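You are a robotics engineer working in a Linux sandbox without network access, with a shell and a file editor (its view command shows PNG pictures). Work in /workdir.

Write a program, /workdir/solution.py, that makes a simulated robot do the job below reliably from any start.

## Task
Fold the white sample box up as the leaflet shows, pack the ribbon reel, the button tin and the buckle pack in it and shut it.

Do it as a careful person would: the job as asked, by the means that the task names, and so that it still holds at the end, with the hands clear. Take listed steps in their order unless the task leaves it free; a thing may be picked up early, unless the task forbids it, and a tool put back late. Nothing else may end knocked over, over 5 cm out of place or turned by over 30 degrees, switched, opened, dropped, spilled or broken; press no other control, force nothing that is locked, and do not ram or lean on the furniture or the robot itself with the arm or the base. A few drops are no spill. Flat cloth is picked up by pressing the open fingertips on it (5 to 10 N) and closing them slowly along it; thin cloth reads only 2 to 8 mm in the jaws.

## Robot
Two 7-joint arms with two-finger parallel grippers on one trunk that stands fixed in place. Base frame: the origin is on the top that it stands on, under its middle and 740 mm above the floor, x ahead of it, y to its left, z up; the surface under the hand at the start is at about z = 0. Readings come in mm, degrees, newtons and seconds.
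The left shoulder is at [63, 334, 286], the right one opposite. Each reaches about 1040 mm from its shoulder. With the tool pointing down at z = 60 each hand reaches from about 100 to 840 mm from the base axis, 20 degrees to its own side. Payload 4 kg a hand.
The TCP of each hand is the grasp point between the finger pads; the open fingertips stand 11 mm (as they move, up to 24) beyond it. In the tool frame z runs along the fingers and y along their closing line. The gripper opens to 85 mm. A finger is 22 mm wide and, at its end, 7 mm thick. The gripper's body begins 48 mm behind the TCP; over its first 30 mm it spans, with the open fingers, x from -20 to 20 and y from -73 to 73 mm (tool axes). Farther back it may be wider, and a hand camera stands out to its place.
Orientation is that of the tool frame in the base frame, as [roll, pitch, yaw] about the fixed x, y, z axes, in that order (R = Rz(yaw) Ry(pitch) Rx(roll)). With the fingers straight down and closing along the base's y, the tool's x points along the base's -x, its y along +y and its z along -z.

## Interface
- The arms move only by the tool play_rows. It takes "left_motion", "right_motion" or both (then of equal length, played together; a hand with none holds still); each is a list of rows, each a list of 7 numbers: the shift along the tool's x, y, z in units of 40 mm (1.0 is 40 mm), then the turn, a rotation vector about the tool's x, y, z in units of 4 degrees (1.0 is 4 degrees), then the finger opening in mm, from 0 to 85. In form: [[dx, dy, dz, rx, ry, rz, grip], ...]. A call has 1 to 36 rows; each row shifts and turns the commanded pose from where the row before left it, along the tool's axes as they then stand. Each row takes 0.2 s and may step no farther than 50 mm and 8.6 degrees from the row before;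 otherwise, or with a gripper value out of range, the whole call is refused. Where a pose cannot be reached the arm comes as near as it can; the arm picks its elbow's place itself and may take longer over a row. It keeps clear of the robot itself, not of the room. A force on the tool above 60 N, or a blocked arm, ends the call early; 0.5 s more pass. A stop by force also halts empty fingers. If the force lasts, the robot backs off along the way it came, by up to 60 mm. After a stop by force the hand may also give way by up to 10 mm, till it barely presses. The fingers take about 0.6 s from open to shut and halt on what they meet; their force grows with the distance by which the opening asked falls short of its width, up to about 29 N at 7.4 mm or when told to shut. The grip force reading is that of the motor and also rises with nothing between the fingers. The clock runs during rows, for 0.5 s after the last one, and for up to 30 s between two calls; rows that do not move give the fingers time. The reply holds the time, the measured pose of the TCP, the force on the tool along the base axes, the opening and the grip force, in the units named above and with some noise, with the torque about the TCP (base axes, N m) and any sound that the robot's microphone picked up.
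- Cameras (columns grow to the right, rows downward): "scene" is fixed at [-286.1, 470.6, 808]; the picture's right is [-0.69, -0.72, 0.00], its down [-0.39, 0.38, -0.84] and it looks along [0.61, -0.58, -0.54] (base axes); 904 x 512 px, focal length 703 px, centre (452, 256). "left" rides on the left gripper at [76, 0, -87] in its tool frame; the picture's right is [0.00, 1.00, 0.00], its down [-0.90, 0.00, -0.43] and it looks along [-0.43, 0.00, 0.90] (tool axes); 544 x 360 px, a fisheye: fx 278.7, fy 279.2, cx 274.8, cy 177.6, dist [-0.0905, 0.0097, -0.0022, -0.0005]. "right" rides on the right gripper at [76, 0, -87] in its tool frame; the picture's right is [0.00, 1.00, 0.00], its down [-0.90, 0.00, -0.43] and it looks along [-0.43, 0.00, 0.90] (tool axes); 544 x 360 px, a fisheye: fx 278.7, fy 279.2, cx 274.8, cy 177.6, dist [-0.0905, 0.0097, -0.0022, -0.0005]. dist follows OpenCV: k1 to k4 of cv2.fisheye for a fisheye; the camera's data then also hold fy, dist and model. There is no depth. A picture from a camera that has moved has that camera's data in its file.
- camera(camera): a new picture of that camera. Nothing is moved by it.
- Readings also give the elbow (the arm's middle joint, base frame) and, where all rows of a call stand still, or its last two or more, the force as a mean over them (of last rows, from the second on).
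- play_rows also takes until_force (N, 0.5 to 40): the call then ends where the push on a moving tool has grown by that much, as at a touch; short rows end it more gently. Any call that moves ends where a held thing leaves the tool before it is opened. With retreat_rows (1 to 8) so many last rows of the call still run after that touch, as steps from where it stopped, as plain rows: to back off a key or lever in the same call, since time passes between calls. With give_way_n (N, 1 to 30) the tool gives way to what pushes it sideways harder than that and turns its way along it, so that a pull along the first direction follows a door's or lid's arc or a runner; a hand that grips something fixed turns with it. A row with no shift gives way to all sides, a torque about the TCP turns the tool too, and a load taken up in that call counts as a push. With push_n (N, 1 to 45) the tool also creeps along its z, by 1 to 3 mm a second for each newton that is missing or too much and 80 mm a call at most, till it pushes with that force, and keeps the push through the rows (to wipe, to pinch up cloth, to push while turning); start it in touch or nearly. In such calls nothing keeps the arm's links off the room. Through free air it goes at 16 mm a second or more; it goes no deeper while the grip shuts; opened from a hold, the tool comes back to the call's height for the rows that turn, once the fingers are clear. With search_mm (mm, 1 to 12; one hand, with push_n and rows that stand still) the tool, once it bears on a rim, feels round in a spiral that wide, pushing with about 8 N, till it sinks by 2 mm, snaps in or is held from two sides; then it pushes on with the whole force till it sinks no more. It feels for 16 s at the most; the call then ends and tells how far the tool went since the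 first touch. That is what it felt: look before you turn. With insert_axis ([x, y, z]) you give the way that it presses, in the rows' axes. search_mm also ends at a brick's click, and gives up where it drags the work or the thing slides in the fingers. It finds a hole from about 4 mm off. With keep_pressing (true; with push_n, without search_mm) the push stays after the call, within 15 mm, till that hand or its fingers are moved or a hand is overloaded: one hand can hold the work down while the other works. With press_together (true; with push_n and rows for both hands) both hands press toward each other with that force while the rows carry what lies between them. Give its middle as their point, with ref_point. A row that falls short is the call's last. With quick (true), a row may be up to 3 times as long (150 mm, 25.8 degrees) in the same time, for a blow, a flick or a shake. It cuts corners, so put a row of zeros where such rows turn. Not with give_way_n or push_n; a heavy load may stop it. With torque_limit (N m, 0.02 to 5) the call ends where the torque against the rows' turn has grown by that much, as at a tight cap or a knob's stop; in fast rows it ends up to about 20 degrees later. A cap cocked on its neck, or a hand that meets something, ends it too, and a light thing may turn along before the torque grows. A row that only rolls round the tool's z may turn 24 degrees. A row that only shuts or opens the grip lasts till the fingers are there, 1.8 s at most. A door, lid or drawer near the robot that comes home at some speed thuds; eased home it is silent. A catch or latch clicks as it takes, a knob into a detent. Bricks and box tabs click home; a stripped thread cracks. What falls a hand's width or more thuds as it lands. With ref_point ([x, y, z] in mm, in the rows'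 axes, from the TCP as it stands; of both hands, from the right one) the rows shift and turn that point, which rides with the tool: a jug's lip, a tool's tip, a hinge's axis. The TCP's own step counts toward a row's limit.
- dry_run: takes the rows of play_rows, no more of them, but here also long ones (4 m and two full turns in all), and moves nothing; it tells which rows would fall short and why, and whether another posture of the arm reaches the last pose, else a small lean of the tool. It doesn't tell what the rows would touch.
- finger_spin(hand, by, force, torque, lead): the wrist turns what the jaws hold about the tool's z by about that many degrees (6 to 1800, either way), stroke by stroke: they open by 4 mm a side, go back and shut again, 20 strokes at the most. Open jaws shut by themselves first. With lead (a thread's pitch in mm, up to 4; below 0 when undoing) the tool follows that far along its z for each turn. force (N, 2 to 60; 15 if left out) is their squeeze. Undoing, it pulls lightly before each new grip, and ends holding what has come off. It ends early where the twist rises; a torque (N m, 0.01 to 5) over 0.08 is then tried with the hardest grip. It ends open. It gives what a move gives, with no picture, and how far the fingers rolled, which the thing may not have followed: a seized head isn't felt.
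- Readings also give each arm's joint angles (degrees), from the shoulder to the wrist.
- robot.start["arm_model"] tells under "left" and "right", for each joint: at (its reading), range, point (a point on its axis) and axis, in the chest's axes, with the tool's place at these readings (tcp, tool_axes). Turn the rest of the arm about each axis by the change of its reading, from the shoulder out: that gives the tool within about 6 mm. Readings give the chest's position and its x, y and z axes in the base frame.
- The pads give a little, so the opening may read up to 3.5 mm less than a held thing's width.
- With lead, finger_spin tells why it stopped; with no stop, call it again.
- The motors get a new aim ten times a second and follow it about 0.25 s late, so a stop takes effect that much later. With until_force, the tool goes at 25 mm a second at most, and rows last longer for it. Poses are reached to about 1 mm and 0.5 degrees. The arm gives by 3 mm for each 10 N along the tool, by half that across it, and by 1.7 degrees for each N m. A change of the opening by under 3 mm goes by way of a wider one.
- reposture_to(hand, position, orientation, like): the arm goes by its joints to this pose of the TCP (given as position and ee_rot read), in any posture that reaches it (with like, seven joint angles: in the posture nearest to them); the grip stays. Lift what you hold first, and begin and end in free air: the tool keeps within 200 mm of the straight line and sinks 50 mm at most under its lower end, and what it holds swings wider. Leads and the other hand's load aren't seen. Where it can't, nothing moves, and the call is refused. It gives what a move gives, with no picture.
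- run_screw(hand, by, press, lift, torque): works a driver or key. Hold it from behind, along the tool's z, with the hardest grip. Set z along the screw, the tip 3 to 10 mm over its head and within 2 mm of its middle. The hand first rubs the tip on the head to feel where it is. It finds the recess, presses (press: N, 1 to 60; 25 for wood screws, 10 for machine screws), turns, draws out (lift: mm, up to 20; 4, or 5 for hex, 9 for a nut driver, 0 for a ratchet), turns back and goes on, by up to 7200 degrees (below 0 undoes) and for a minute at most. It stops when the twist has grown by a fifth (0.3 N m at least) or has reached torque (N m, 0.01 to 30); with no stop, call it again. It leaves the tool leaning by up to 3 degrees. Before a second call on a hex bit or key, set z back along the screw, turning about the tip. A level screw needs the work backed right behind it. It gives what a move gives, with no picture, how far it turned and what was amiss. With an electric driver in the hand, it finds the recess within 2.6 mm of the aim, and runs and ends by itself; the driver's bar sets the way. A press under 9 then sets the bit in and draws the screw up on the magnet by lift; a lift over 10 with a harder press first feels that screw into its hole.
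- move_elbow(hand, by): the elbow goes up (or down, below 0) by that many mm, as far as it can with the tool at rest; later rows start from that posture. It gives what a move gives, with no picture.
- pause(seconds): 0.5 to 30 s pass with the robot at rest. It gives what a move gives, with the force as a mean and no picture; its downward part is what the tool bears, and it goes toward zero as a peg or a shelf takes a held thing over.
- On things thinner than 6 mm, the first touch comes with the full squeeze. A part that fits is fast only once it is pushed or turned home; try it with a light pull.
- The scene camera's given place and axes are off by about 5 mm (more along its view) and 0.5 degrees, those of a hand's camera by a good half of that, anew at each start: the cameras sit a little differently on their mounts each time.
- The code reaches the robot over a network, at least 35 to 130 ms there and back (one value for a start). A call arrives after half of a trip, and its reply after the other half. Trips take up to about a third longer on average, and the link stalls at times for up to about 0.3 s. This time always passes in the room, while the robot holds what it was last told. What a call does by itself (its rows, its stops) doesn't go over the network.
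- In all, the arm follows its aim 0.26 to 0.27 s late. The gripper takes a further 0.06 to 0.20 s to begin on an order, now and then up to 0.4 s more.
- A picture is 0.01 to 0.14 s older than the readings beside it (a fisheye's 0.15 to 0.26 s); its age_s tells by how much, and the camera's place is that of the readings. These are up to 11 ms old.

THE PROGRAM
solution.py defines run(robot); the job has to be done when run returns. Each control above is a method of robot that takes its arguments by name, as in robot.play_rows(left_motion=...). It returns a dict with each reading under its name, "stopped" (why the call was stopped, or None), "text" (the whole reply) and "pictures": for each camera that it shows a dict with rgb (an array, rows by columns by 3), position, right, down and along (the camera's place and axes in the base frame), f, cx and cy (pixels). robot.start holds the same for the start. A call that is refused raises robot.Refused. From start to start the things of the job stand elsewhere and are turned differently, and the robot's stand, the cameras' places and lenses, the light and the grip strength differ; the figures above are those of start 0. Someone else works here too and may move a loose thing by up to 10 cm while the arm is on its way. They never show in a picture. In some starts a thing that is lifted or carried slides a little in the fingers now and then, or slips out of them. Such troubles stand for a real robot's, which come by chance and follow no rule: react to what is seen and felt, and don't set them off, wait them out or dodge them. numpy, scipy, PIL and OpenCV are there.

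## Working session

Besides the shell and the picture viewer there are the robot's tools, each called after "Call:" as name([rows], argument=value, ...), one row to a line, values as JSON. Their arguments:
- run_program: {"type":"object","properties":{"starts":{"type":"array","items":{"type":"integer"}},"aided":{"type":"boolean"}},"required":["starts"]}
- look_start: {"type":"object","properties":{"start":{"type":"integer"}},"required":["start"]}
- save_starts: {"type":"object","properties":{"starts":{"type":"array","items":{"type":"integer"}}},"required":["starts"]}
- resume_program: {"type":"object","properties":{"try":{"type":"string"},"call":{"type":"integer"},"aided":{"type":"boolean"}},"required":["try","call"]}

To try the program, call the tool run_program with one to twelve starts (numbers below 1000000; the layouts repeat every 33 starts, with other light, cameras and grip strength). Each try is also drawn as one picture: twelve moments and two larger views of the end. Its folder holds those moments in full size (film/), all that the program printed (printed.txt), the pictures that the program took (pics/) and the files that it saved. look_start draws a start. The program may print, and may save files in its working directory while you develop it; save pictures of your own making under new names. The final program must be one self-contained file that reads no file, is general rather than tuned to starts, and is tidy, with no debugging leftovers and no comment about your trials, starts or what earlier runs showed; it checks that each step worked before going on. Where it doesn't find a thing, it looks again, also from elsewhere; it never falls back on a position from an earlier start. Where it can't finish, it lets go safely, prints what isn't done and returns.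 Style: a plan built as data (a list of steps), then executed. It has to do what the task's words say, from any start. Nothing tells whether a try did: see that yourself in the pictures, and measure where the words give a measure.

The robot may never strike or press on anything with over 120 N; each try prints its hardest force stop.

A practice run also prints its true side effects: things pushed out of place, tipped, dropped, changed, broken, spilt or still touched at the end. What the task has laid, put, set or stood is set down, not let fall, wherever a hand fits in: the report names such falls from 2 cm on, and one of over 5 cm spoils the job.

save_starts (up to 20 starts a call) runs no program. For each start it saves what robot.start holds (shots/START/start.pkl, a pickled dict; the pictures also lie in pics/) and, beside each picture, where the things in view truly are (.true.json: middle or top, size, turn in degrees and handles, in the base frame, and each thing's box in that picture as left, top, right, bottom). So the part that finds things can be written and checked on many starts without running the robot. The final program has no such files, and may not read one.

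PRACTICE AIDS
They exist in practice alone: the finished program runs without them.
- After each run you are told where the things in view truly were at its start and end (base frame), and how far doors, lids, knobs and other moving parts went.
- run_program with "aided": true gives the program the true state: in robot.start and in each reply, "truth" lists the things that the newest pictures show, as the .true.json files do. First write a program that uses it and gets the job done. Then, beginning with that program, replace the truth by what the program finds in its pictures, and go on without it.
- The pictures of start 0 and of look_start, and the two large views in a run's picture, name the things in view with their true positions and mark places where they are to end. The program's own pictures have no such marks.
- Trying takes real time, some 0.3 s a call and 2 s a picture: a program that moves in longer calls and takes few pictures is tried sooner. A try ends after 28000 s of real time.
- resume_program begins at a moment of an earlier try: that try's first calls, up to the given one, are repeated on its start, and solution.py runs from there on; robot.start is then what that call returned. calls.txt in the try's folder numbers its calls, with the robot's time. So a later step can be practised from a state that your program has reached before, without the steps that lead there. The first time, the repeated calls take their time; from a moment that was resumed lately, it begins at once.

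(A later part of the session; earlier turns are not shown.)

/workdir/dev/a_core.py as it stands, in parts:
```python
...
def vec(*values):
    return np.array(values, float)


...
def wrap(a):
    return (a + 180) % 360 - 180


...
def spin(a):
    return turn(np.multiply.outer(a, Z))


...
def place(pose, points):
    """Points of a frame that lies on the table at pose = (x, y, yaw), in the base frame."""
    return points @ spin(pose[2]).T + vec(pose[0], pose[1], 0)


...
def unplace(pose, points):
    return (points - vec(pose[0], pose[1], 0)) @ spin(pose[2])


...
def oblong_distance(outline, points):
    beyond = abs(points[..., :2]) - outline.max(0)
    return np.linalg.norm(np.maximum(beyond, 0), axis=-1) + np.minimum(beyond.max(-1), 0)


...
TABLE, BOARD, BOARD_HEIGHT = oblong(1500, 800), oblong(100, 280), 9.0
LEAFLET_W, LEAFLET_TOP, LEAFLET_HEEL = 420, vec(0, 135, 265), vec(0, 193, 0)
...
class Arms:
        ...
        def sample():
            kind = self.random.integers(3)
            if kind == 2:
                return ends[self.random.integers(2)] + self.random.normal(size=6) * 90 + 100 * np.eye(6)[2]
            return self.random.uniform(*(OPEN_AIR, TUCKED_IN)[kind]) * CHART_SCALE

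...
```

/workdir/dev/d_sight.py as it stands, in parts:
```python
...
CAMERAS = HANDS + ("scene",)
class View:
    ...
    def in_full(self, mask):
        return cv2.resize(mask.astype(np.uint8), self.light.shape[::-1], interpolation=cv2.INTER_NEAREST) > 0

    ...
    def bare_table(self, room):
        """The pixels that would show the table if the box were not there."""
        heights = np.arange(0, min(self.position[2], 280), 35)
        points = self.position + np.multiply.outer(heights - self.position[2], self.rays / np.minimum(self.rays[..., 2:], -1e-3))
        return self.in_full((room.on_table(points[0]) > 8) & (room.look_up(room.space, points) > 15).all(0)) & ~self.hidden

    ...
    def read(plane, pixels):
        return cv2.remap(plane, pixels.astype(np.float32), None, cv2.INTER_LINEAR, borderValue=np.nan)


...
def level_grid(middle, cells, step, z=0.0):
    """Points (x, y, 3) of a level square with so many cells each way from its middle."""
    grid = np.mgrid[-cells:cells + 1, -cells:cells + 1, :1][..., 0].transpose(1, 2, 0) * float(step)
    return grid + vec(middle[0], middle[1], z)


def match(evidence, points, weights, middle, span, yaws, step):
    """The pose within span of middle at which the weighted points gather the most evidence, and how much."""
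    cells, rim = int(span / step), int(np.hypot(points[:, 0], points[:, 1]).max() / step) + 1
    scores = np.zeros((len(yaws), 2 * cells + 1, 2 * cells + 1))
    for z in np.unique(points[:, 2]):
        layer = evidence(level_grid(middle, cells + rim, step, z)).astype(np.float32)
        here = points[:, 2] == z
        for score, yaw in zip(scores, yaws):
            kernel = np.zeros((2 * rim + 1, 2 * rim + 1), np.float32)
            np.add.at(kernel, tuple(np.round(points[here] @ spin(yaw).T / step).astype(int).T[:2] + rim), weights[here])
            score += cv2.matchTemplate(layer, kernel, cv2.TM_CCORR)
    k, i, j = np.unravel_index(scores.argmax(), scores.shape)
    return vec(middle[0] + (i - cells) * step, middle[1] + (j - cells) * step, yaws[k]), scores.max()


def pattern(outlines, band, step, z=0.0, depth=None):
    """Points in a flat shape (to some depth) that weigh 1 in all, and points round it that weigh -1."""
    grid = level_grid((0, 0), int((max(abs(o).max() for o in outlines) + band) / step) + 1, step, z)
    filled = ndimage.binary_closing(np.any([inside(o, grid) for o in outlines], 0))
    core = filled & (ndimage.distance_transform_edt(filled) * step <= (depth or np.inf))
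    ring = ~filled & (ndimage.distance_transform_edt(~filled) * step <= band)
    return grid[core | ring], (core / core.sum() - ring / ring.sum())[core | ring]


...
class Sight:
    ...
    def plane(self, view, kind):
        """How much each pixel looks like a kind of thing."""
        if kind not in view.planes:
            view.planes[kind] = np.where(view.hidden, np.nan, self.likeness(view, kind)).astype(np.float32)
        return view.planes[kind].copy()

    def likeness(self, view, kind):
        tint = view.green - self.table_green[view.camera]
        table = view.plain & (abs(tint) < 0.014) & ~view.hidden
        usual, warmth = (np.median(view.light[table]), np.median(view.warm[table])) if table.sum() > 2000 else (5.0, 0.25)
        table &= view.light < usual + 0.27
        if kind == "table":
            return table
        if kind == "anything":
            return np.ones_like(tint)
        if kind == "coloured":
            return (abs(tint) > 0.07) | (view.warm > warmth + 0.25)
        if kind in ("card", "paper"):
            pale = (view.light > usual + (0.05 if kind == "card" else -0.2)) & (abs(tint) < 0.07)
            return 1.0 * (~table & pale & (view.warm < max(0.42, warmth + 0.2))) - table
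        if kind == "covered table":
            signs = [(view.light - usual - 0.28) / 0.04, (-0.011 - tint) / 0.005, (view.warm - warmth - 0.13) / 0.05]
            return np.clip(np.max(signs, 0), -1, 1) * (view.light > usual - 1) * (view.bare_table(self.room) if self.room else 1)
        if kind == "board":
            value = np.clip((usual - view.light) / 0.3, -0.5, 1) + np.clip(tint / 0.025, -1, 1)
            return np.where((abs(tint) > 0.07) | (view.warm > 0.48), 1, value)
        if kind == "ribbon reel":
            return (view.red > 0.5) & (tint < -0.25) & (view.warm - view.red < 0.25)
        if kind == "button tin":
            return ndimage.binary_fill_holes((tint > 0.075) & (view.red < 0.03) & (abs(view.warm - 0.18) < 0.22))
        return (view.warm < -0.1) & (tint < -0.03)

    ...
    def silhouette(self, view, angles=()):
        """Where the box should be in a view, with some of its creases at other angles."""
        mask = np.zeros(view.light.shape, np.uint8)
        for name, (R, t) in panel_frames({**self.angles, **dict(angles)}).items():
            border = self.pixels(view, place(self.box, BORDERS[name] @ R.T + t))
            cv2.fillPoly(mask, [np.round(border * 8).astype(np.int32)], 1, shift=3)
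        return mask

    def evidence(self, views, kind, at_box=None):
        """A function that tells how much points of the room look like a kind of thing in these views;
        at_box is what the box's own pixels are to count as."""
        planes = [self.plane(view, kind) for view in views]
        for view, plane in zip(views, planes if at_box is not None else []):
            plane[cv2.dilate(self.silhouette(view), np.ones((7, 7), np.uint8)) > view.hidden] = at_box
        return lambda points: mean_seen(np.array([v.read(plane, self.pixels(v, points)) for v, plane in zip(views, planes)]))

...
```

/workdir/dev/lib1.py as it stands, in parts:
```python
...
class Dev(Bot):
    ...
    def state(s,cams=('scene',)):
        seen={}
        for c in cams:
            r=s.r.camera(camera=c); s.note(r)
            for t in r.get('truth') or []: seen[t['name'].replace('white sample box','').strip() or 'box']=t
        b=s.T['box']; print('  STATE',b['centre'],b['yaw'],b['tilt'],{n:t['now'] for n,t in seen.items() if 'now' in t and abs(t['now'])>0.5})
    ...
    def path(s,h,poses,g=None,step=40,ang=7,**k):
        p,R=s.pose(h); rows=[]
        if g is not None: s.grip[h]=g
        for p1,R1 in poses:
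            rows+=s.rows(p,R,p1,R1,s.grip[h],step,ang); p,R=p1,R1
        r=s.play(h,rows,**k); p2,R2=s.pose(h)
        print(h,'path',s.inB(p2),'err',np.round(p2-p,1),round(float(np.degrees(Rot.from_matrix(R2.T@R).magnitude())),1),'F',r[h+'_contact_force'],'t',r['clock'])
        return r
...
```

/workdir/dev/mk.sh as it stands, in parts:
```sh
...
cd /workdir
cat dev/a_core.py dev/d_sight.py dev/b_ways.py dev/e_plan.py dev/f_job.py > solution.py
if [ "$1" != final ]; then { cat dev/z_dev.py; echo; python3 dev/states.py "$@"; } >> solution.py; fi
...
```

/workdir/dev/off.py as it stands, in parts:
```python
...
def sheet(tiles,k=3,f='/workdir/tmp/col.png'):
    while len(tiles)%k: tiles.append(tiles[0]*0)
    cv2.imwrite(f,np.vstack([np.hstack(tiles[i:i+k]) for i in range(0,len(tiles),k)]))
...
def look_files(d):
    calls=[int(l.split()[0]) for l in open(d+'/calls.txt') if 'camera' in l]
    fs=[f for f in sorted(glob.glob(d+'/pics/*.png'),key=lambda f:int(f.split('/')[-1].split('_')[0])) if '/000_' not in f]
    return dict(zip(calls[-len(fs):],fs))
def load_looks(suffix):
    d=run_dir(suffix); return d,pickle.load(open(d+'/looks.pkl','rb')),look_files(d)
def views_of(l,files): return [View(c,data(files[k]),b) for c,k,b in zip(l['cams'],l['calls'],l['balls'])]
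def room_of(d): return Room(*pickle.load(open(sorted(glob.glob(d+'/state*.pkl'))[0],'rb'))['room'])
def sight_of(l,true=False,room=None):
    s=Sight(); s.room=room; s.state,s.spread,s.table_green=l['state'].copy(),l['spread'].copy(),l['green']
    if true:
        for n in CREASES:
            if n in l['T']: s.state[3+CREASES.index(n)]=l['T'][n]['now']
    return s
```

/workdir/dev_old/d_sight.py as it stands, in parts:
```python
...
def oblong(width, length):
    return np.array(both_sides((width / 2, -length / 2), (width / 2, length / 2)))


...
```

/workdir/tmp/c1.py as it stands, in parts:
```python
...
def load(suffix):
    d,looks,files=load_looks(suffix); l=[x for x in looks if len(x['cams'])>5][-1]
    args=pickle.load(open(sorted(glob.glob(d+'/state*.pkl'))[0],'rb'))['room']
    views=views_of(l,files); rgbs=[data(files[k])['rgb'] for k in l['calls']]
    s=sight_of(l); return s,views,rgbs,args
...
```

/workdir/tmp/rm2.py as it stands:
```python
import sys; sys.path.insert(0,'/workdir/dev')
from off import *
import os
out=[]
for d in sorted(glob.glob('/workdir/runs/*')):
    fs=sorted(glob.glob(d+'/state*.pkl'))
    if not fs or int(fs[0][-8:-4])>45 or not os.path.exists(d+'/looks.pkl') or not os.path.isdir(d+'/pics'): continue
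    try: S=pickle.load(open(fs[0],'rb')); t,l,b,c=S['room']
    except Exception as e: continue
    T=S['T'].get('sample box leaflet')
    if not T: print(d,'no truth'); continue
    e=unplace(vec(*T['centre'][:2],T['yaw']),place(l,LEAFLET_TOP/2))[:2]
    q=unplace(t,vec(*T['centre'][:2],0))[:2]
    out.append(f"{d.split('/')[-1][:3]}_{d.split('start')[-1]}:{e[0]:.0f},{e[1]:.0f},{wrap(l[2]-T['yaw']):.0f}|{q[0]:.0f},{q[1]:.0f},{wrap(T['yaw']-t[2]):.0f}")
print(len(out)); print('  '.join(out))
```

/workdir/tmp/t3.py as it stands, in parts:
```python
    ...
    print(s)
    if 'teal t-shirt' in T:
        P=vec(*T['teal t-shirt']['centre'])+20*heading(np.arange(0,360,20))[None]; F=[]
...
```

View /workdir/tmp/col.png

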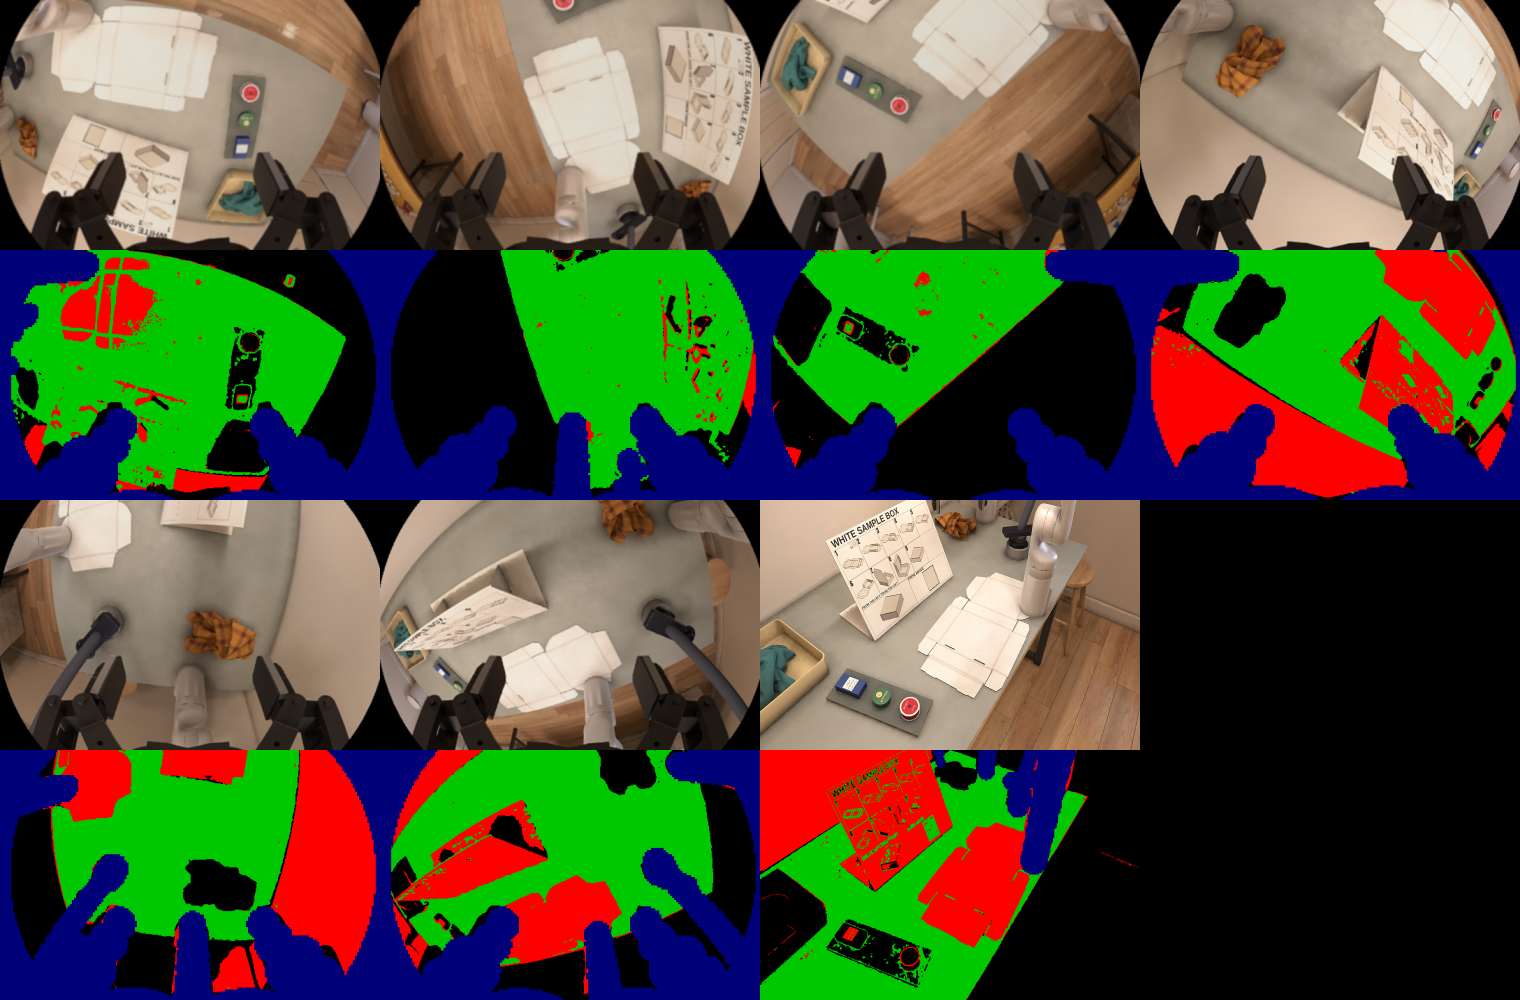

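```bash
cd /workdir; sed -i "s#state\*.pkl#state0*.pkl#" tmp/rm2.py; python3 tmp/rm2.py; cat > tmp/lv2.py <<'EOF'
import sys; sys.path.insert(0,'/workdir/dev')
from off import *
d,L,files=load_looks(sys.argv[1]); l=L[0]; V=views_of(l,files); s=sight_of(l); print(l['green'])
for cam in CAMERAS:
    g=np.concatenate([v.green[v.plain&~v.hidden] for v in V if v.camera==cam]); li=np.concatenate([v.light[v.plain&~v.hidden] for v in V if v.camera==cam])
    c,e=np.histogram(g,200,(-.1,.1)); c=ndimage.gaussian_filter1d(c.astype(float),2); k=np.flatnonzero(c>.03*c.max())
    print(cam,' '.join(f"{e[i]*1000:.0f}:{c[i]/c.max()*100:.0f}" for i in k[::2]))
EOF
python3 tmp/lv2.py 098_start201
```

```text
/workdir/runs/063_start35 no truth
/workdir/runs/064_start35 no truth
/workdir/runs/064_start47 no truth
/workdir/runs/064_start50 no truth
/workdir/runs/068_start47 no truth
/workdir/runs/068_start49 no truth
/workdir/runs/068_start50 no truth
/workdir/runs/069_start47 no truth
/workdir/runs/069_start49 no truth
/workdir/runs/070_start49 no truth
/workdir/runs/079_start44 no truth
/workdir/runs/079_start47 no truth
/workdir/runs/080_start46 no truth
/workdir/runs/080_start47 no truth
/workdir/runs/080_start52 no truth
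/workdir/runs/080_start56 no truth
/workdir/runs/082_start46 no truth
/workdir/runs/082_start47 no truth
/workdir/runs/082_start52 no truth
/workdir/runs/082_start56 no truth
/workdir/runs/083_start63 no truth
/workdir/runs/083_start68 no truth
/workdir/runs/085_start77 no truth
/workdir/runs/085_start80 no truth
/workdir/runs/085_start82 no truth
/workdir/runs/085_start83 no truth
/workdir/runs/086_start77 no truth
/workdir/runs/086_start79 no truth
/workdir/runs/086_start83 no truth
/workdir/runs/086_start85 no truth
/workdir/runs/086_start89 no truth
/workdir/runs/086_start96 no truth
/workdir/runs/090_start101 no truth
/workdir/runs/090_start113 no truth
/workdir/runs/090_start116 no truth
74
063_36:1,-27,0|-10,102,-3  063_42:-10,-41,2|-52,176,-20  063_43:4,-27,0|-115,190,-12  064_33:2,-29,0|-91,130,18  064_36:1,-27,-0|-11,102,-2  064_42:-2,-37,4|-52,176,-20  064_43:4,-27,0|-115,190,-12  064_60:2,-26,0|-130,185,2  068_33:4,-29,-1|-91,130,18  068_34:-6,-49,3|-106,166,4  068_36:8,-27,0|-10,102,-3  068_38:4,-26,0|15,165,14  068_55:4,-27,0|-34,150,-20  069_33:4,-29,-1|-91,130,18  069_36:1,-27,0|-10,102,-3  070_33:4,-29,-1|-91,130,18  070_36:1,-27,0|-10,102,-3  070_55:4,-27,0|-34,150,-20  079_37:6,-31,0|-16,114,-10  079_40:-1,-27,-1|21,154,12  079_51:-4,-25,-0|-73,120,-7  079_54:8,-26,-0|-100,167,-18  079_64:3,-27,-0|-77,170,5  079_88:3,-24,0|-34,150,-20  080_39:5,-31,0|-31,86,-2  080_40:1,-26,0|27,156,12  080_41:4,-26,0|37,94,-4  080_45:1,-23,-0|-62,154,14  080_48:-4,-25,0|17,143,16  080_51:1,-29,-0|-73,120,-7  080_53:1,-22,0|-6,126,15  080_64:-0,-28,1|-77,170,5  082_39:5,-31,0|-31,86,-2  082_48:-4,-25,0|17,143,16  082_51:-4,-25,-0|-73,120,-7  082_57:8,-31,0|-48,130,4  082_59:1,-27,-1|-8,93,4  082_61:-2,-26,0|-127,177,1  082_62:1,-24,0|-85,120,-17  083_65:5,-27,1|-95,88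,11  083_66:1,-29,-0|-83,129,17  083_67:3,-26,0|-107,163,4  083_69:8,-27,0|-10,102,-3  083_70:5,-31,1|-28,110,-10  083_71:4,-25,0|16,158,14  083_73:1,-33,-2|16,158,12  083_74:-1,-26,-2|37,94,-4  083_91:-2,-37,0|-93,177,13  083_92:0,-25,0|-11,95,4  085_75:-6,-25,0|-52,174,-20  085_76:0,-27,2|-120,186,-12  085_78:6,-36,1|-66,150,14  085_86:7,-25,-0|-5,127,16  085_87:10,-39,4|-103,164,-18  085_88:4,-25,0|-40,156,-20  085_93:2,-50,-0|-125,189,2  085_97:-2,-23,0|-76,163,4  086_81:-3,-24,0|17,143,16  086_84:-4,-29,-0|-79,124,-7  086_90:11,-27,0|-52,134,4  086_94:2,-43,-1|-127,177,1  086_95:5,-26,0|-90,124,-16  086_98:4,-28,1|-108,93,11  090_100:-4,-33,2|-100,170,4  090_102:1,-27,0|-10,102,-3  090_108:-2,-36,4|-46,170,-20  090_109:-3,-31,2|-120,186,-12  090_121:-1,-28,2|-41,150,-20  090_128:2,-23,0|-82,124,-16  090_130:-1,-25,-0|-73,166,5  090_131:3,-28,1|-100,93,11  090_99:1,-24,-0|-90,131,17  098_201:-97,324,4|-10,102,-3  098_204:6,-31,0|-15,86,-2
{'left': np.float32(-0.001), 'right': np.float32(0.004), 'scene': np.float32(0.004)}
left -50:3 -48:4 -46:5 -44:5 -42:4 -40:4 -33:4 -31:6 -29:8 -27:8 -25:8 -23:8 -21:8 -19:9 -17:11 -15:14 -13:18 -11:24 -9:35 -7:53 -5:77 -3:95 -1:100 1:92 3:78 5:67 7:60 9:49 11:30 13:12 15:5 17:4
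right -46:3 -44:5 -42:6 -40:7 -38:8 -36:8 -34:8 -32:11 -30:20 -28:34 -26:45 -24:47 -22:42 -20:34 -18:28 -16:24 -14:21 -12:19 -10:18 -8:20 -6:25 -4:35 -2:53 0:74 2:93 4:100 6:95 8:79 10:55 12:30 14:13 16:4
scene -46:4 -44:6 -42:9 -40:12 -38:16 -36:20 -34:25 -32:32 -30:45 -28:62 -26:68 -24:57 -22:39 -20:26 -18:20 -16:19 -14:20 -12:21 -10:19 -8:19 -6:23 -4:36 -2:57 0:80 2:95 4:100 6:93 8:78 10:58 12:38 14:23 16:15 18:11 20:9 22:9 24:9 26:7 28:4
```

```bash
cd /workdir; cat > tmp/rm3.py <<'EOF'
import sys; sys.path.insert(0,'/workdir/dev')
from off import *
import os
n=0
for d in sorted(glob.glob('/workdir/runs/0[789]*')):
    if not os.path.exists(d+'/looks.pkl'): continue
    try: L=pickle.load(open(d+'/looks.pkl','rb'))
    except Exception: continue
    if len(L)<40: continue
    n+=1; s=''
    for name in ('sample box leaflet','trimmings board','sample basket','checked neckerchief','teal t-shirt'):
        P=[l['T'][name] for l in L if name in l['T']]
        if P:
            m=max(np.linalg.norm(np.subtract(p['centre'],P[0]['centre'])) for p in P)
            if m>2: s+=f" {name} {m:.0f}"
    if s: print(d[14:],s)
print(n)
EOF
python3 tmp/rm3.py
```

```text
080_start56  trimmings board 9
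083_start65  trimmings board 2
79
```

```bash
cd /workdir; cat > tmp/lv3.py <<'EOF'
import sys; sys.path.insert(0,'/workdir/dev')
from off import *
import os
seen=set(); out=[]
for d in sorted(glob.glob('/workdir/runs/0[789]*'))[::-1]:
    fs=sorted(glob.glob(d+'/state0*.pkl')); n=d.split('start')[-1]
    if not fs or int(fs[0][-8:-4])>45 or n in seen or not glob.glob(d+'/pics/*.png') or int(d.split('/')[-1][:3])<79: continue
    seen.add(n); L=pickle.load(open(d+'/looks.pkl','rb')); files=look_files(d); S=pickle.load(open(fs[0],'rb'))
    l=L[0]; V=views_of(l,files); s=sight_of(L[1]); s.state=S['sight']['state']; table=S['room'][0]; row=''
    for cam in CAMERAS:
        g,gc,lt,lc=[],[],[],[]
        for v in V:
            if v.camera!=cam: continue
            pts=v.position-v.position[2]*v.rays/np.minimum(v.rays[...,2:],-1e-3)
            on=v.in_full(oblong_distance(TABLE,unplace(table,pts))<-20)&~v.hidden&v.plain; sil=s.silhouette(v)>0
            g.append(v.green[on&~sil]); gc.append(v.green[on&sil])
        g,gc=np.concatenate(g),np.concatenate(gc)
        row+=f" {l['green'][cam]*1000:.0f}/{np.median(g)*1000:.0f}/{np.median(gc)*1000 if len(gc) else np.nan:.0f}"
    out.append(f"{n}:{row}")
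print(' | '.join(out))
EOF
time python3 tmp/lv3.py 2>&1 | tail -5
```

```text
204: 5/6/-10 11/12/-6 9/10/-16 | 201: -1/-1/6 4/4/0 4/5/-13 | 99: 15/16/11 20/18/12 21/21/11 | 131: 42/42/20 28/24/5 44/42/18 | 130: 5/7/6 18/14/2 14/12/-7 | 128: 30/31/13 27/25/17 28/30/9 | 121: 12/13/-11 5/4/-22 -2/-2/-29 | 116: 33/34/21 32/36/23 32/33/13 | 113: 12/13/-5 28/29/16 25/34/28 | 109: 15/16/-10 24/17/-3 5/5/-25 | 108: 33/33/6 10/6/-16 24/24/-4 | 102: 8/6/-20 5/5/-12 1/-0/-27 | 101: 20/19/-4 14/16/2 34/33/4 | 100: 32/32/2 28/26/0 26/27/-2 | 98: 33/32/4 33/29/4 47/46/18 | 96: 15/16/2 18/20/10 31/31/13 | 95: 4/5/-17 10/6/-11 31/30/5 | 94: 19/20/8 20/18/4 -2/-2/6 | 90: 11/10/-5 28/27/13 18/19/-7 | 89: 28/28/4 28/30/8 35/35/12 | 85: 15/16/-9 40/41/17 41/41/8 | 84: 10/10/-19 37/31/9 18/19/-12 | 83: 52/53/37 39/42/24 41/39/19 | 81: 26/26/6 25/24/2 45/44/19 | 79: 27/27/-1 10/11/-16 26/24/-4 | 77: 15/16/15 10/12/6 14/15/-3 | 97: 17/19/10 27/24/8 39/38/20 | 93: 13/14/11 13/10/2 24/25/19 | 88: 42/43/27 28/29/10 32/33/24 | 87: 44/44/28 26/25/10 21/21/-0 | 86: -1/-1/-19 -8/-8/-23 -1/-1/-23 | 82: 31/32/5 -2/-1/-27 5/5/-22 | 80: 18/19/-7 5/6/-21 30/30/2 | 78: 27/28/20 -5/-4/-14 41/43/23 | 76: 34/34/4 36/29/7 24/23/-6 | 75: 7/7/-21 6/3/-19 -1/-3/-29 | 92: 63/64/47 38/38/26 33/35/15 | 91: 8/9/4 9/9/15 10/11/-0 | 74: 32/32/19 29/28/16 27/28/5 | 73: 48/47/17 18/18/-9 36/36/6 | 71: 32/31/4 36/35/11 35/36/9 | 70: 13/12/-14 13/12/-13 9/9/-17 | 69: 16/17/-5 7/7/-12 4/5/-23 | 68: 15/16/6 9/10/9 13/14/-5 | 67: 7/7/-20 32/28/6 8/9/-16 | 66: -1/-1/-16 3/-0/-10 17/18/-2 | 65: 38/38/22 25/24/10 29/31/27 | 63: 10/11/-9 8/9/-8 5/5/-21 | 62: 36/37/14 28/25/4 36/36/9 | 61: 22/22/0 26/23/4 32/33/10 | 59: 18/18/-7 18/17/-6 33/33/4 | 57: 21/20/-6 41/41/12 20/16/-12 | 56: 43/46/21 24/26/7 44/43/12 | 52: 40/41/18 47/49/37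 29/28/2 | 51: 28/29/0 36/26/9 28/28/2 | 48: 25/25/9 41/39/17 34/34/6 | 47: 12/14/-5 19/20/6 14/15/-3 | 46: 5/5/-1 -8/-7/-9 1/1/-23 | 39: 7/7/-8 24/24/11 7/7/-14 | 64: 3/5/-15 54/50/31 34/33/7 | 53: 22/23/13 36/35/18 -8/-7/12 | 45: 16/17/-0 15/16/-5 14/15/14 | 41: 23/24/9 13/14/17 23/24/-2 | 40: 20/20/-2 13/13/-9 10/10/-14 | 54: 9/10/-9 8/8/-12 -1/-1/-21 | 44: 10/10/-10 -8/-6/-21 14/14/-4 | 37: 52/51/22 30/29/-0 55/54/23
real	0m17.522s
user	0m14.904s
sys	0m0.868s
```

```bash
cd /workdir; cat > tmp/lv4.py <<'EOF'
import sys; sys.path.insert(0,'/workdir/dev')
from off import *
res={k:[] for k in 'OABC'}
for suf in '098_start201 090_start99 090_start130 086_start94 086_start77 085_start93 083_start91 083_start68 082_start46 080_start41 080_start45 090_start100 090_start121 086_start85 085_start88'.split():
    d,L,files=load_looks(suf); room=room_of(d); last=-1; row={k:[] for k in res}
    L=[l for i,l in enumerate(L) if i and l['count']!=L[i-1]['count']]
    for l in L[::2]:
        if 'box' not in l['seen']: continue
        s=sight_of(l,room=room); st=sight_of(l,True,room); st.state[:3]=[*l['T']['box']['centre'][:2],l['T']['box']['yaw']]
        for v in views_of(l,files):
            sil=st.silhouette(v); K=np.ones((9,9),np.uint8); bare=v.bare_table(room)
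            card=(cv2.erode(sil,K)>0)&bare; tab=(cv2.dilate(sil,K)==0)&bare
            if card.sum()<1500 or tab.sum()<1500: continue
            tint=v.green-s.table_green[v.camera]; table0=v.plain&(abs(tint)<.014)&~v.hidden
            for k in res:
                t=table0
                if k in 'AC': t=t&(s.silhouette(v)==0)
                if k=='C' and (t&bare).sum()>2000: t=t&bare
                if k=='B' and t.sum()>2000: t=t&(v.light<np.percentile(v.light[t],20)+.3)
                usual,warmth=(np.median(v.light[t]),np.median(v.warm[t])) if t.sum()>2000 else (5.,.25)
                signs=[(v.light-usual-.28)/.04,(-.011-tint)/.005,(v.warm-warmth-.13)/.05]
                p=np.clip(np.max(signs,0),-1,1)*(v.light>usual-1)
                row[k].append((p[card].mean(),-p[tab].mean()))
    print(suf,len(row['O']),*[f"{k}: {np.mean(r,0)[0]:.2f} {np.mean(r,0)[1]:.2f} bad {(np.sum(r,1)<.7).sum()} |" for k,r in row.items()])
EOF
time python3 tmp/lv4.py 2>&1 | tail -16
```

```text
098_start201 27 O: 0.58 0.55 bad 7 | A: 0.84 0.51 bad 2 | B: 0.71 0.51 bad 6 | C: 0.82 0.52 bad 2 |
090_start99 67 O: 0.91 0.90 bad 1 | A: 0.95 0.90 bad 0 | B: 0.93 0.67 bad 5 | C: 0.94 0.91 bad 0 |
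090_start130 83 O: 0.86 0.90 bad 3 | A: 0.90 0.90 bad 0 | B: 0.89 0.85 bad 3 | C: 0.90 0.90 bad 0 |
086_start94 65 O: 0.92 0.90 bad 0 | A: 0.93 0.89 bad 0 | B: 0.93 0.82 bad 3 | C: 0.93 0.89 bad 0 |
086_start77 79 O: 0.74 0.90 bad 4 | A: 0.76 0.90 bad 3 | B: 0.76 0.87 bad 5 | C: 0.76 0.90 bad 2 |
085_start93 64 O: 0.77 0.92 bad 0 | A: 0.77 0.92 bad 0 | B: 0.78 0.89 bad 1 | C: 0.76 0.92 bad 0 |
083_start91 73 O: 0.88 0.95 bad 1 | A: 0.89 0.95 bad 0 | B: 0.90 0.90 bad 0 | C: 0.89 0.95 bad 0 |
083_start68 82 O: 0.64 0.92 bad 6 | A: 0.77 0.92 bad 2 | B: 0.74 0.88 bad 3 | C: 0.78 0.91 bad 2 |
082_start46 78 O: 0.72 0.88 bad 7 | A: 0.74 0.90 bad 4 | B: 0.78 0.81 bad 6 | C: 0.72 0.90 bad 5 |
080_start41 65 O: 0.94 0.90 bad 0 | A: 0.93 0.90 bad 0 | B: 0.94 0.87 bad 0 | C: 0.93 0.90 bad 0 |
080_start45 83 O: 0.89 0.86 bad 1 | A: 0.91 0.86 bad 1 | B: 0.91 0.69 bad 2 | C: 0.91 0.86 bad 0 |
090_start100 71 O: 0.96 0.61 bad 0 | A: 0.96 0.63 bad 0 | B: 0.97 0.40 bad 3 | C: 0.96 0.64 bad 0 |
090_start121 76 O: 0.97 0.84 bad 0 | A: 0.97 0.84 bad 0 | B: 0.98 0.74 bad 0 | C: 0.97 0.84 bad 0 |
086_start85 70 O: 0.98 0.89 bad 0 | A: 0.98 0.90 bad 0 | B: 0.98 0.86 bad 1 | C: 0.98 0.90 bad 0 |
085_start88 87 O: 0.85 0.87 bad 2 | A: 0.87 0.92 bad 0 | B: 0.86 0.70 bad 10 | C: 0.87 0.91 bad 0 |
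real	1m32.604s
user	1m22.450s
sys	0m6.176s
```

```bash
cd /workdir; python3 - <<'EOF'
import sys; sys.path.insert(0,'/workdir/dev'); from ed import *
sub('d_sight.py', '''        usual, warmth = (np.median(view.light[table]), np.median(view.warm[table])) if table.sum() > 2000 else (5.0, 0.25)
''', '''        sample = table & (self.silhouette(view) == 0)
        usual, warmth = (np.median(view.light[sample]), np.median(view.warm[sample])) if sample.sum() > 2000 else (5.0, 0.25)
''')
EOF
cat > tmp/lv5.py <<'EOF'
import sys; sys.path.insert(0,'/workdir/dev')
from off import *
def printed(s,v):
    li=np.nan_to_num(v.light,nan=5.0).astype(np.float32)
    paper=cv2.morphologyEx(li,cv2.MORPH_CLOSE,np.ones((7,7),np.uint8))
    tint=v.green-s.table_green[v.camera]
    table=v.plain&(abs(tint)<.014)&~v.hidden&(s.silhouette(v)==0); usual,warmth=(np.median(v.light[table]),np.median(v.warm[table])) if table.sum()>2000 else (5,.25)
    ink=(paper-li>.12)&(paper>usual-.2)&(abs(tint)<.07)&(v.warm<max(.42,warmth+.2)+.1)
    return np.clip(cv2.GaussianBlur(ink.astype(np.float32),(0,0),5)*7,0,1)
if __name__=='__main__':
    tiles=[]
    for suf in sys.argv[1:]:
        d,L,files=load_looks(suf); l=L[0]; V=views_of(l,files); s=sight_of(l)
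        for v,k in list(zip(V,l['calls'])):
            if k not in [l['calls'][i] for i in (0,1,3,6)]: continue
            p=s.plane(v,'paper'); q=printed(s,v); m=np.dstack([np.isnan(p)*120,(p<0)*150,(p>0)*200]).astype(np.uint8)
            tiles.append(np.vstack([cv2.resize(x,(330,215),interpolation=cv2.INTER_AREA) for x in (m,np.uint8(np.dstack([q*255]*3)))]))
    sheet(tiles,4)
EOF
python3 tmp/lv5.py 098_start201 085_start93
```

```text
(no output)
```

View /workdir/tmp/col.png

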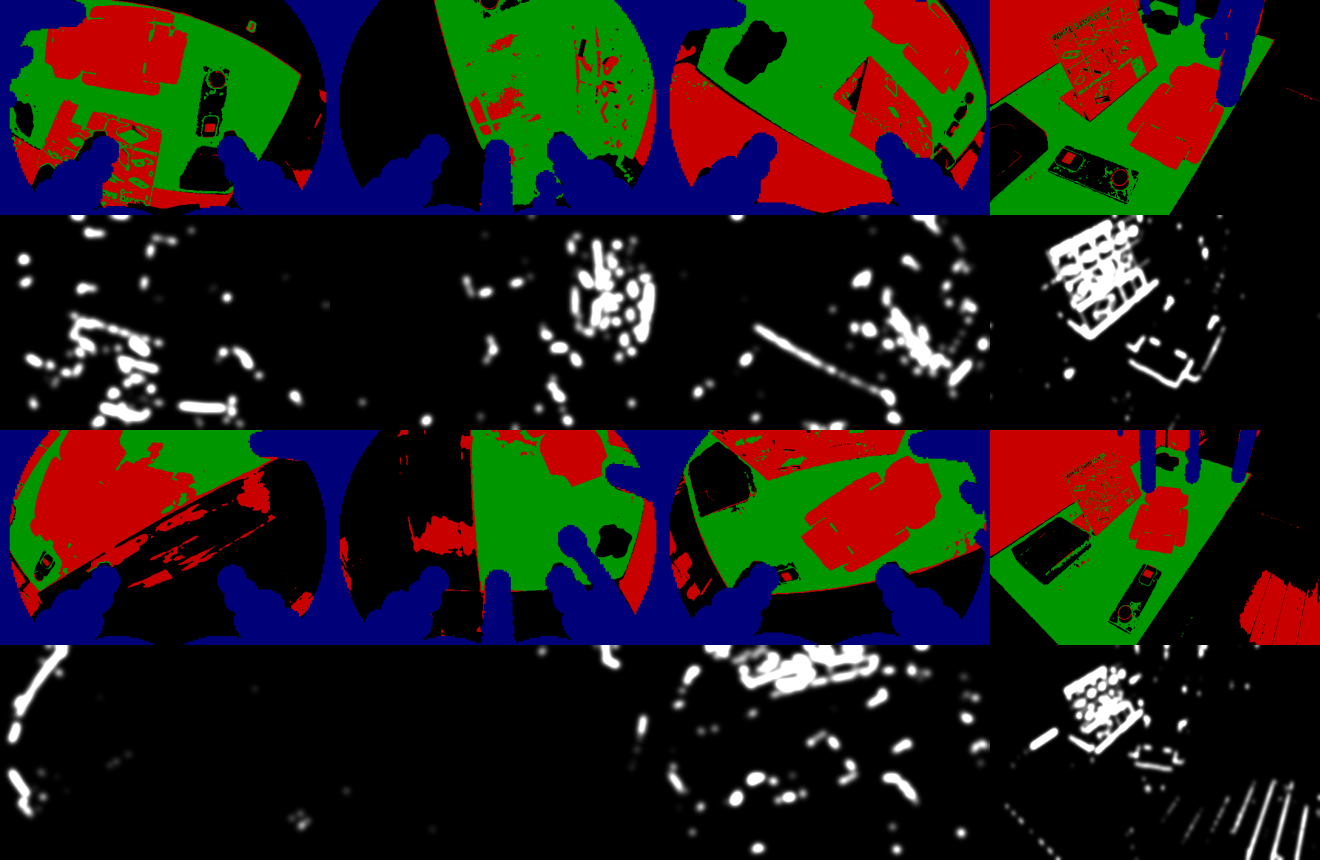

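```bash
cd /workdir; cat > tmp/lv6.py <<'EOF'
import sys; sys.path.insert(0,'/workdir/dev'); sys.path.insert(0,'/workdir/tmp')
from off import *
from lv5 import printed
import inspect
src=open('/workdir/dev/d_sight.py').read(); a=src.index('def match('); b=src.index('def pattern(')
exec(src[a:b].replace('def match(','def scores_of(').replace('    k, i, j =','    return scores\n    k, i, j ='))
seen=set(); out=[]; part=int(sys.argv[1]); ds=[]
for d in sorted(glob.glob('/workdir/runs/0[789]*'))[::-1]:
    fs=sorted(glob.glob(d+'/state0*.pkl')); n=d.split('start')[-1]
    if not fs or int(fs[0][-8:-4])>45 or n in seen or not glob.glob(d+'/pics/*.png') or int(d.split('/')[-1][:3])<79: continue
    seen.add(n); ds.append((d,n,fs))
for d,n,fs in ds[part::2]:
    L=pickle.load(open(d+'/looks.pkl','rb')); files=look_files(d); S=pickle.load(open(fs[0],'rb'))
    l=L[0]; V=views_of(l,files); s=sight_of(L[1]); s.state=S['sight']['state']; table=S['room'][0]
    T=next((x['T']['sample box leaflet'] for x in L if 'sample box leaflet' in x['T']),None)
    true=np.r_[place(vec(*T['centre'][:2],T['yaw']),-94*Y)[:2],T['yaw']] if T else S['room'][1]
    for v in V: v.planes['print']=np.where(v.hidden,np.nan,printed(s,v)).astype(np.float32)
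    points, weights = pattern([oblong(LEAFLET_W, 264)], 33, 11)
    height = np.round((points[:, 1] + 132) / 33) / 9
    points = points[:, :1] * X + (height + 1 / 18)[:, None] * LEAFLET_TOP
    points[:, 2] = np.maximum(points[:, 2], 0)
    yaws = table[2] + np.r_[np.arange(-48, 49, 6), np.arange(132, 229, 6)]
    A=scores_of(s.evidence(V,'paper',-1),points,weights,table,500,yaws,12); B=scores_of(s.evidence(V,'print',0),points,weights,table,500,yaws,12)
    G=level_grid(table,41,12); near=(np.linalg.norm(G[...,:2]-true[:2],axis=-1)<70)[None]&(abs(wrap(yaws-true[2]))<20)[:,None,None]
    far=(np.linalg.norm(G[...,:2]-true[:2],axis=-1)>110)[None]|(abs(wrap(yaws-true[2]))>30)[:,None,None]
    row=[]
    for w in (0,1,2):
        C=A+w*B; row.append(f"{C[near].max():.2f}/{C[far].max():.2f}")
    k=np.unravel_index((A+B).argmax(),A.shape)
    print(n,*row,f"print {B[k]:.2f}",flush=True)
EOF
(python3 tmp/lv6.py 0 > tmp/o0.txt 2>&1 & python3 tmp/lv6.py 1 > tmp/o1.txt 2>&1; wait); cat tmp/o0.txt tmp/o1.txt | awk '{split($2,a,"/"); split($3,b,"/"); split($4,c,"/"); printf "%s %.2f %.2f %.2f | %s %s p%s\n",$1,a[1]-a[2],b[1]-b[2],c[1]-c[2],a[1],b[1],$6}' | sort -k2,2n | awk 'NR<=22 || NR%8==0'; echo; cat tmp/o0.txt tmp/o1.txt | sort -k6,6n | head -5
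```

```text
201 -0.14 0.04 0.11 | 0.53 0.72 p0.19
44 0.05 0.03 0.04 | 0.70 0.95 p0.31
89 0.08 0.19 0.20 | 0.78 1.07 p0.30
77 0.09 -0.16 -0.40 | 0.61 0.61 p0.28
52 0.10 0.06 -0.01 | 0.69 0.90 p0.21
96 0.12 0.23 0.19 | 0.65 0.88 p0.23
204 0.13 0.16 0.10 | 0.72 0.83 p0.11
56 0.13 0.13 0.16 | 0.74 0.92 p0.21
83 0.14 0.23 0.16 | 0.77 0.93 p0.24
67 0.15 0.26 0.31 | 0.73 1.01 p0.29
113 0.16 0.12 0.10 | 0.77 0.82 p0.12
63 0.18 0.12 0.02 | 0.71 0.81 p0.10
116 0.19 0.16 0.00 | 0.82 0.99 p0.18
85 0.19 0.22 0.21 | 0.87 1.18 p0.31
93 0.19 0.28 0.25 | 0.75 0.90 p0.19
46 0.20 0.29 0.22 | 0.83 1.09 p0.28
41 0.21 0.23 0.18 | 0.84 0.98 p0.14
79 0.22 0.28 0.23 | 0.83 1.12 p0.30
80 0.22 0.18 0.21 | 0.84 1.12 p0.37
39 0.23 0.22 0.20 | 0.87 0.96 p0.18
47 0.24 0.29 0.28 | 0.84 1.08 p0.24
54 0.25 0.27 0.17 | 0.88 1.02 p0.13
94 0.26 0.33 0.29 | 0.80 0.97 p0.17
100 0.29 0.30 0.27 | 0.76 1.00 p0.25
59 0.31 0.25 0.12 | 0.95 1.06 p0.11
64 0.33 0.24 0.21 | 0.87 1.04 p0.24
87 0.35 0.36 0.40 | 0.93 1.14 p0.23
84 0.40 0.46 0.47 | 1.05 1.36 p0.30

78 0.76/0.46 0.83/0.59 0.91/0.81 print 0.07
63 0.71/0.53 0.81/0.69 0.92/0.90 print 0.10
92 0.95/0.57 1.04/0.68 1.14/0.85 print 0.10
204 0.72/0.59 0.83/0.67 0.94/0.84 print 0.11
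59 0.95/0.64 1.06/0.81 1.18/1.06 print 0.11
```

```bash
cd /workdir; python3 - <<'EOF'
s=open('/workdir/tmp/lv6.py').read()
a=s.index("    A=scores_of(")
s=s[:a]+'''    A=scores_of(s.evidence(V,'paper',-1),points,weights,table,500,yaws,12); B=scores_of(s.evidence(V,'print',0),points,weights,table,500,yaws,12)
    for v in V:
        pts=v.position-v.position[2]*v.rays/np.minimum(v.rays[...,2:],-1e-3)
        v.planes['p2']=s.plane(v,'paper')*v.in_full(oblong_distance(TABLE,unplace(table,pts))<0)
    D=scores_of(s.evidence(V,'p2',-1),points,weights,table,500,yaws,12)
    G=level_grid(table,41,12); near=(np.linalg.norm(G[...,:2]-true[:2],axis=-1)<70)[None]&(abs(wrap(yaws-true[2]))<20)[:,None,None]
    far=(np.linalg.norm(G[...,:2]-true[:2],axis=-1)>110)[None]|(abs(wrap(yaws-true[2]))>30)[:,None,None]
    foot=np.array([(x,y,0) for x in(-210,210) for y in (0,193)])
    ok=np.array([oblong_distance(TABLE,unplace(table,G[:,:,None]+foot@spin(y).T)).max(-1)<30 for y in yaws])
    pickle.dump((A,B,D,near,far,ok,G,yaws,true,table),open(f'/workdir/tmp/lf_{n}.pkl','wb'))
'''
open('/workdir/tmp/lv6.py','w').write(s)
EOF
(python3 tmp/lv6.py 0 > tmp/o0.txt 2>&1 & python3 tmp/lv6.py 1 > tmp/o1.txt 2>&1; wait); cat tmp/o0.txt; cat > tmp/lv7.py <<'EOF'
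import sys; sys.path.insert(0,'/workdir/dev')
from off import *
R={}
for f in glob.glob('/workdir/tmp/lf_*.pkl'):
    A,B,D,near,far,ok,G,yaws,true,table=pickle.load(open(f,'rb')); n=f[16:-4]
    for name,C in dict(A=A,Aok=A-9*~ok,D=D,Dok=D-9*~ok,AB=A+B-9*~ok,DB=D+B-9*~ok,D2B=D+2*B-9*~ok,ADB=(A+D)/2+B-9*~ok).items():
        k,i,j=np.unravel_index(np.where(far,C,-9).argmax(),C.shape); e=unplace(true,G[i,j])
        k2,i2,j2=np.unravel_index(np.where(near,C,-9).argmax(),C.shape); e2=unplace(true,G[i2,j2])
        R.setdefault(name,[]).append((C[near].max()-C[far].max(),C[near].max(),n,f"({e[0]:.0f},{e[1]:.0f},{wrap(yaws[k]-true[2]):.0f})",np.hypot(*e2[:2])))
for name,r in R.items():
    r.sort(); print(name,f"median margin {np.median([x[0] for x in r]):.2f} min score {min(x[1] for x in r):.2f} err {np.mean([x[4] for x in r]):.0f} max {max(x[4] for x in r):.0f}",*[f"{x[2]}:{x[0]:.2f}{x[3]}" for x in r[:5]])
EOF
python3 tmp/lv7.py
```

```text
A median margin 0.29 min score 0.53 err 16 max 55 201:-0.14(-89,361,3) 44:0.05(81,-74,33) 89:0.09(43,64,-168) 77:0.09(181,7,128) 52:0.10(-211,4,-52)
Aok median margin 0.29 min score -8.39 err 16 max 55 77:-8.91(181,7,128) 44:0.05(81,-74,33) 201:0.08(-1,136,-177) 89:0.09(43,64,-168) 52:0.10(-211,4,-52)
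D median margin 0.31 min score 0.34 err 15 max 59 77:-0.24(-266,117,-40) 44:0.05(-48,48,159) 201:0.13(16,137,171) 52:0.15(65,-8,-178) 204:0.16(111,3,20)
Dok median margin 0.31 min score -8.66 err 15 max 59 77:-9.24(-266,117,-40) 44:0.05(-48,48,159) 201:0.13(16,137,171) 52:0.15(65,-8,-178) 204:0.16(111,3,20)
AB median margin 0.28 min score -8.39 err 22 max 66 77:-9.16(-312,97,-40) 44:0.03(81,-74,33) 52:0.05(-200,-9,-52) 201:0.09(-1,136,-177) 113:0.12(-96,-56,2)
DB median margin 0.30 min score -8.62 err 19 max 67 77:-9.43(-312,97,-40) 44:0.06(-39,33,147) 80:0.16(-77,33,-160) 96:0.16(-57,-23,-31) 113:0.16(-96,-56,2)
D2B median margin 0.27 min score -8.56 err 27 max 67 77:-9.65(-312,97,-40) 44:0.03(-90,-65,-9) 59:0.06(-73,32,-34) 116:0.09(-49,119,176) 204:0.09(-85,5,-34)
ADB median margin 0.28 min score -8.52 err 19 max 67 77:-9.31(-312,97,-40) 44:0.08(81,-74,33) 201:0.13(-1,136,-177) 52:0.14(-189,-22,-52) 113:0.14(-96,-56,2)
```

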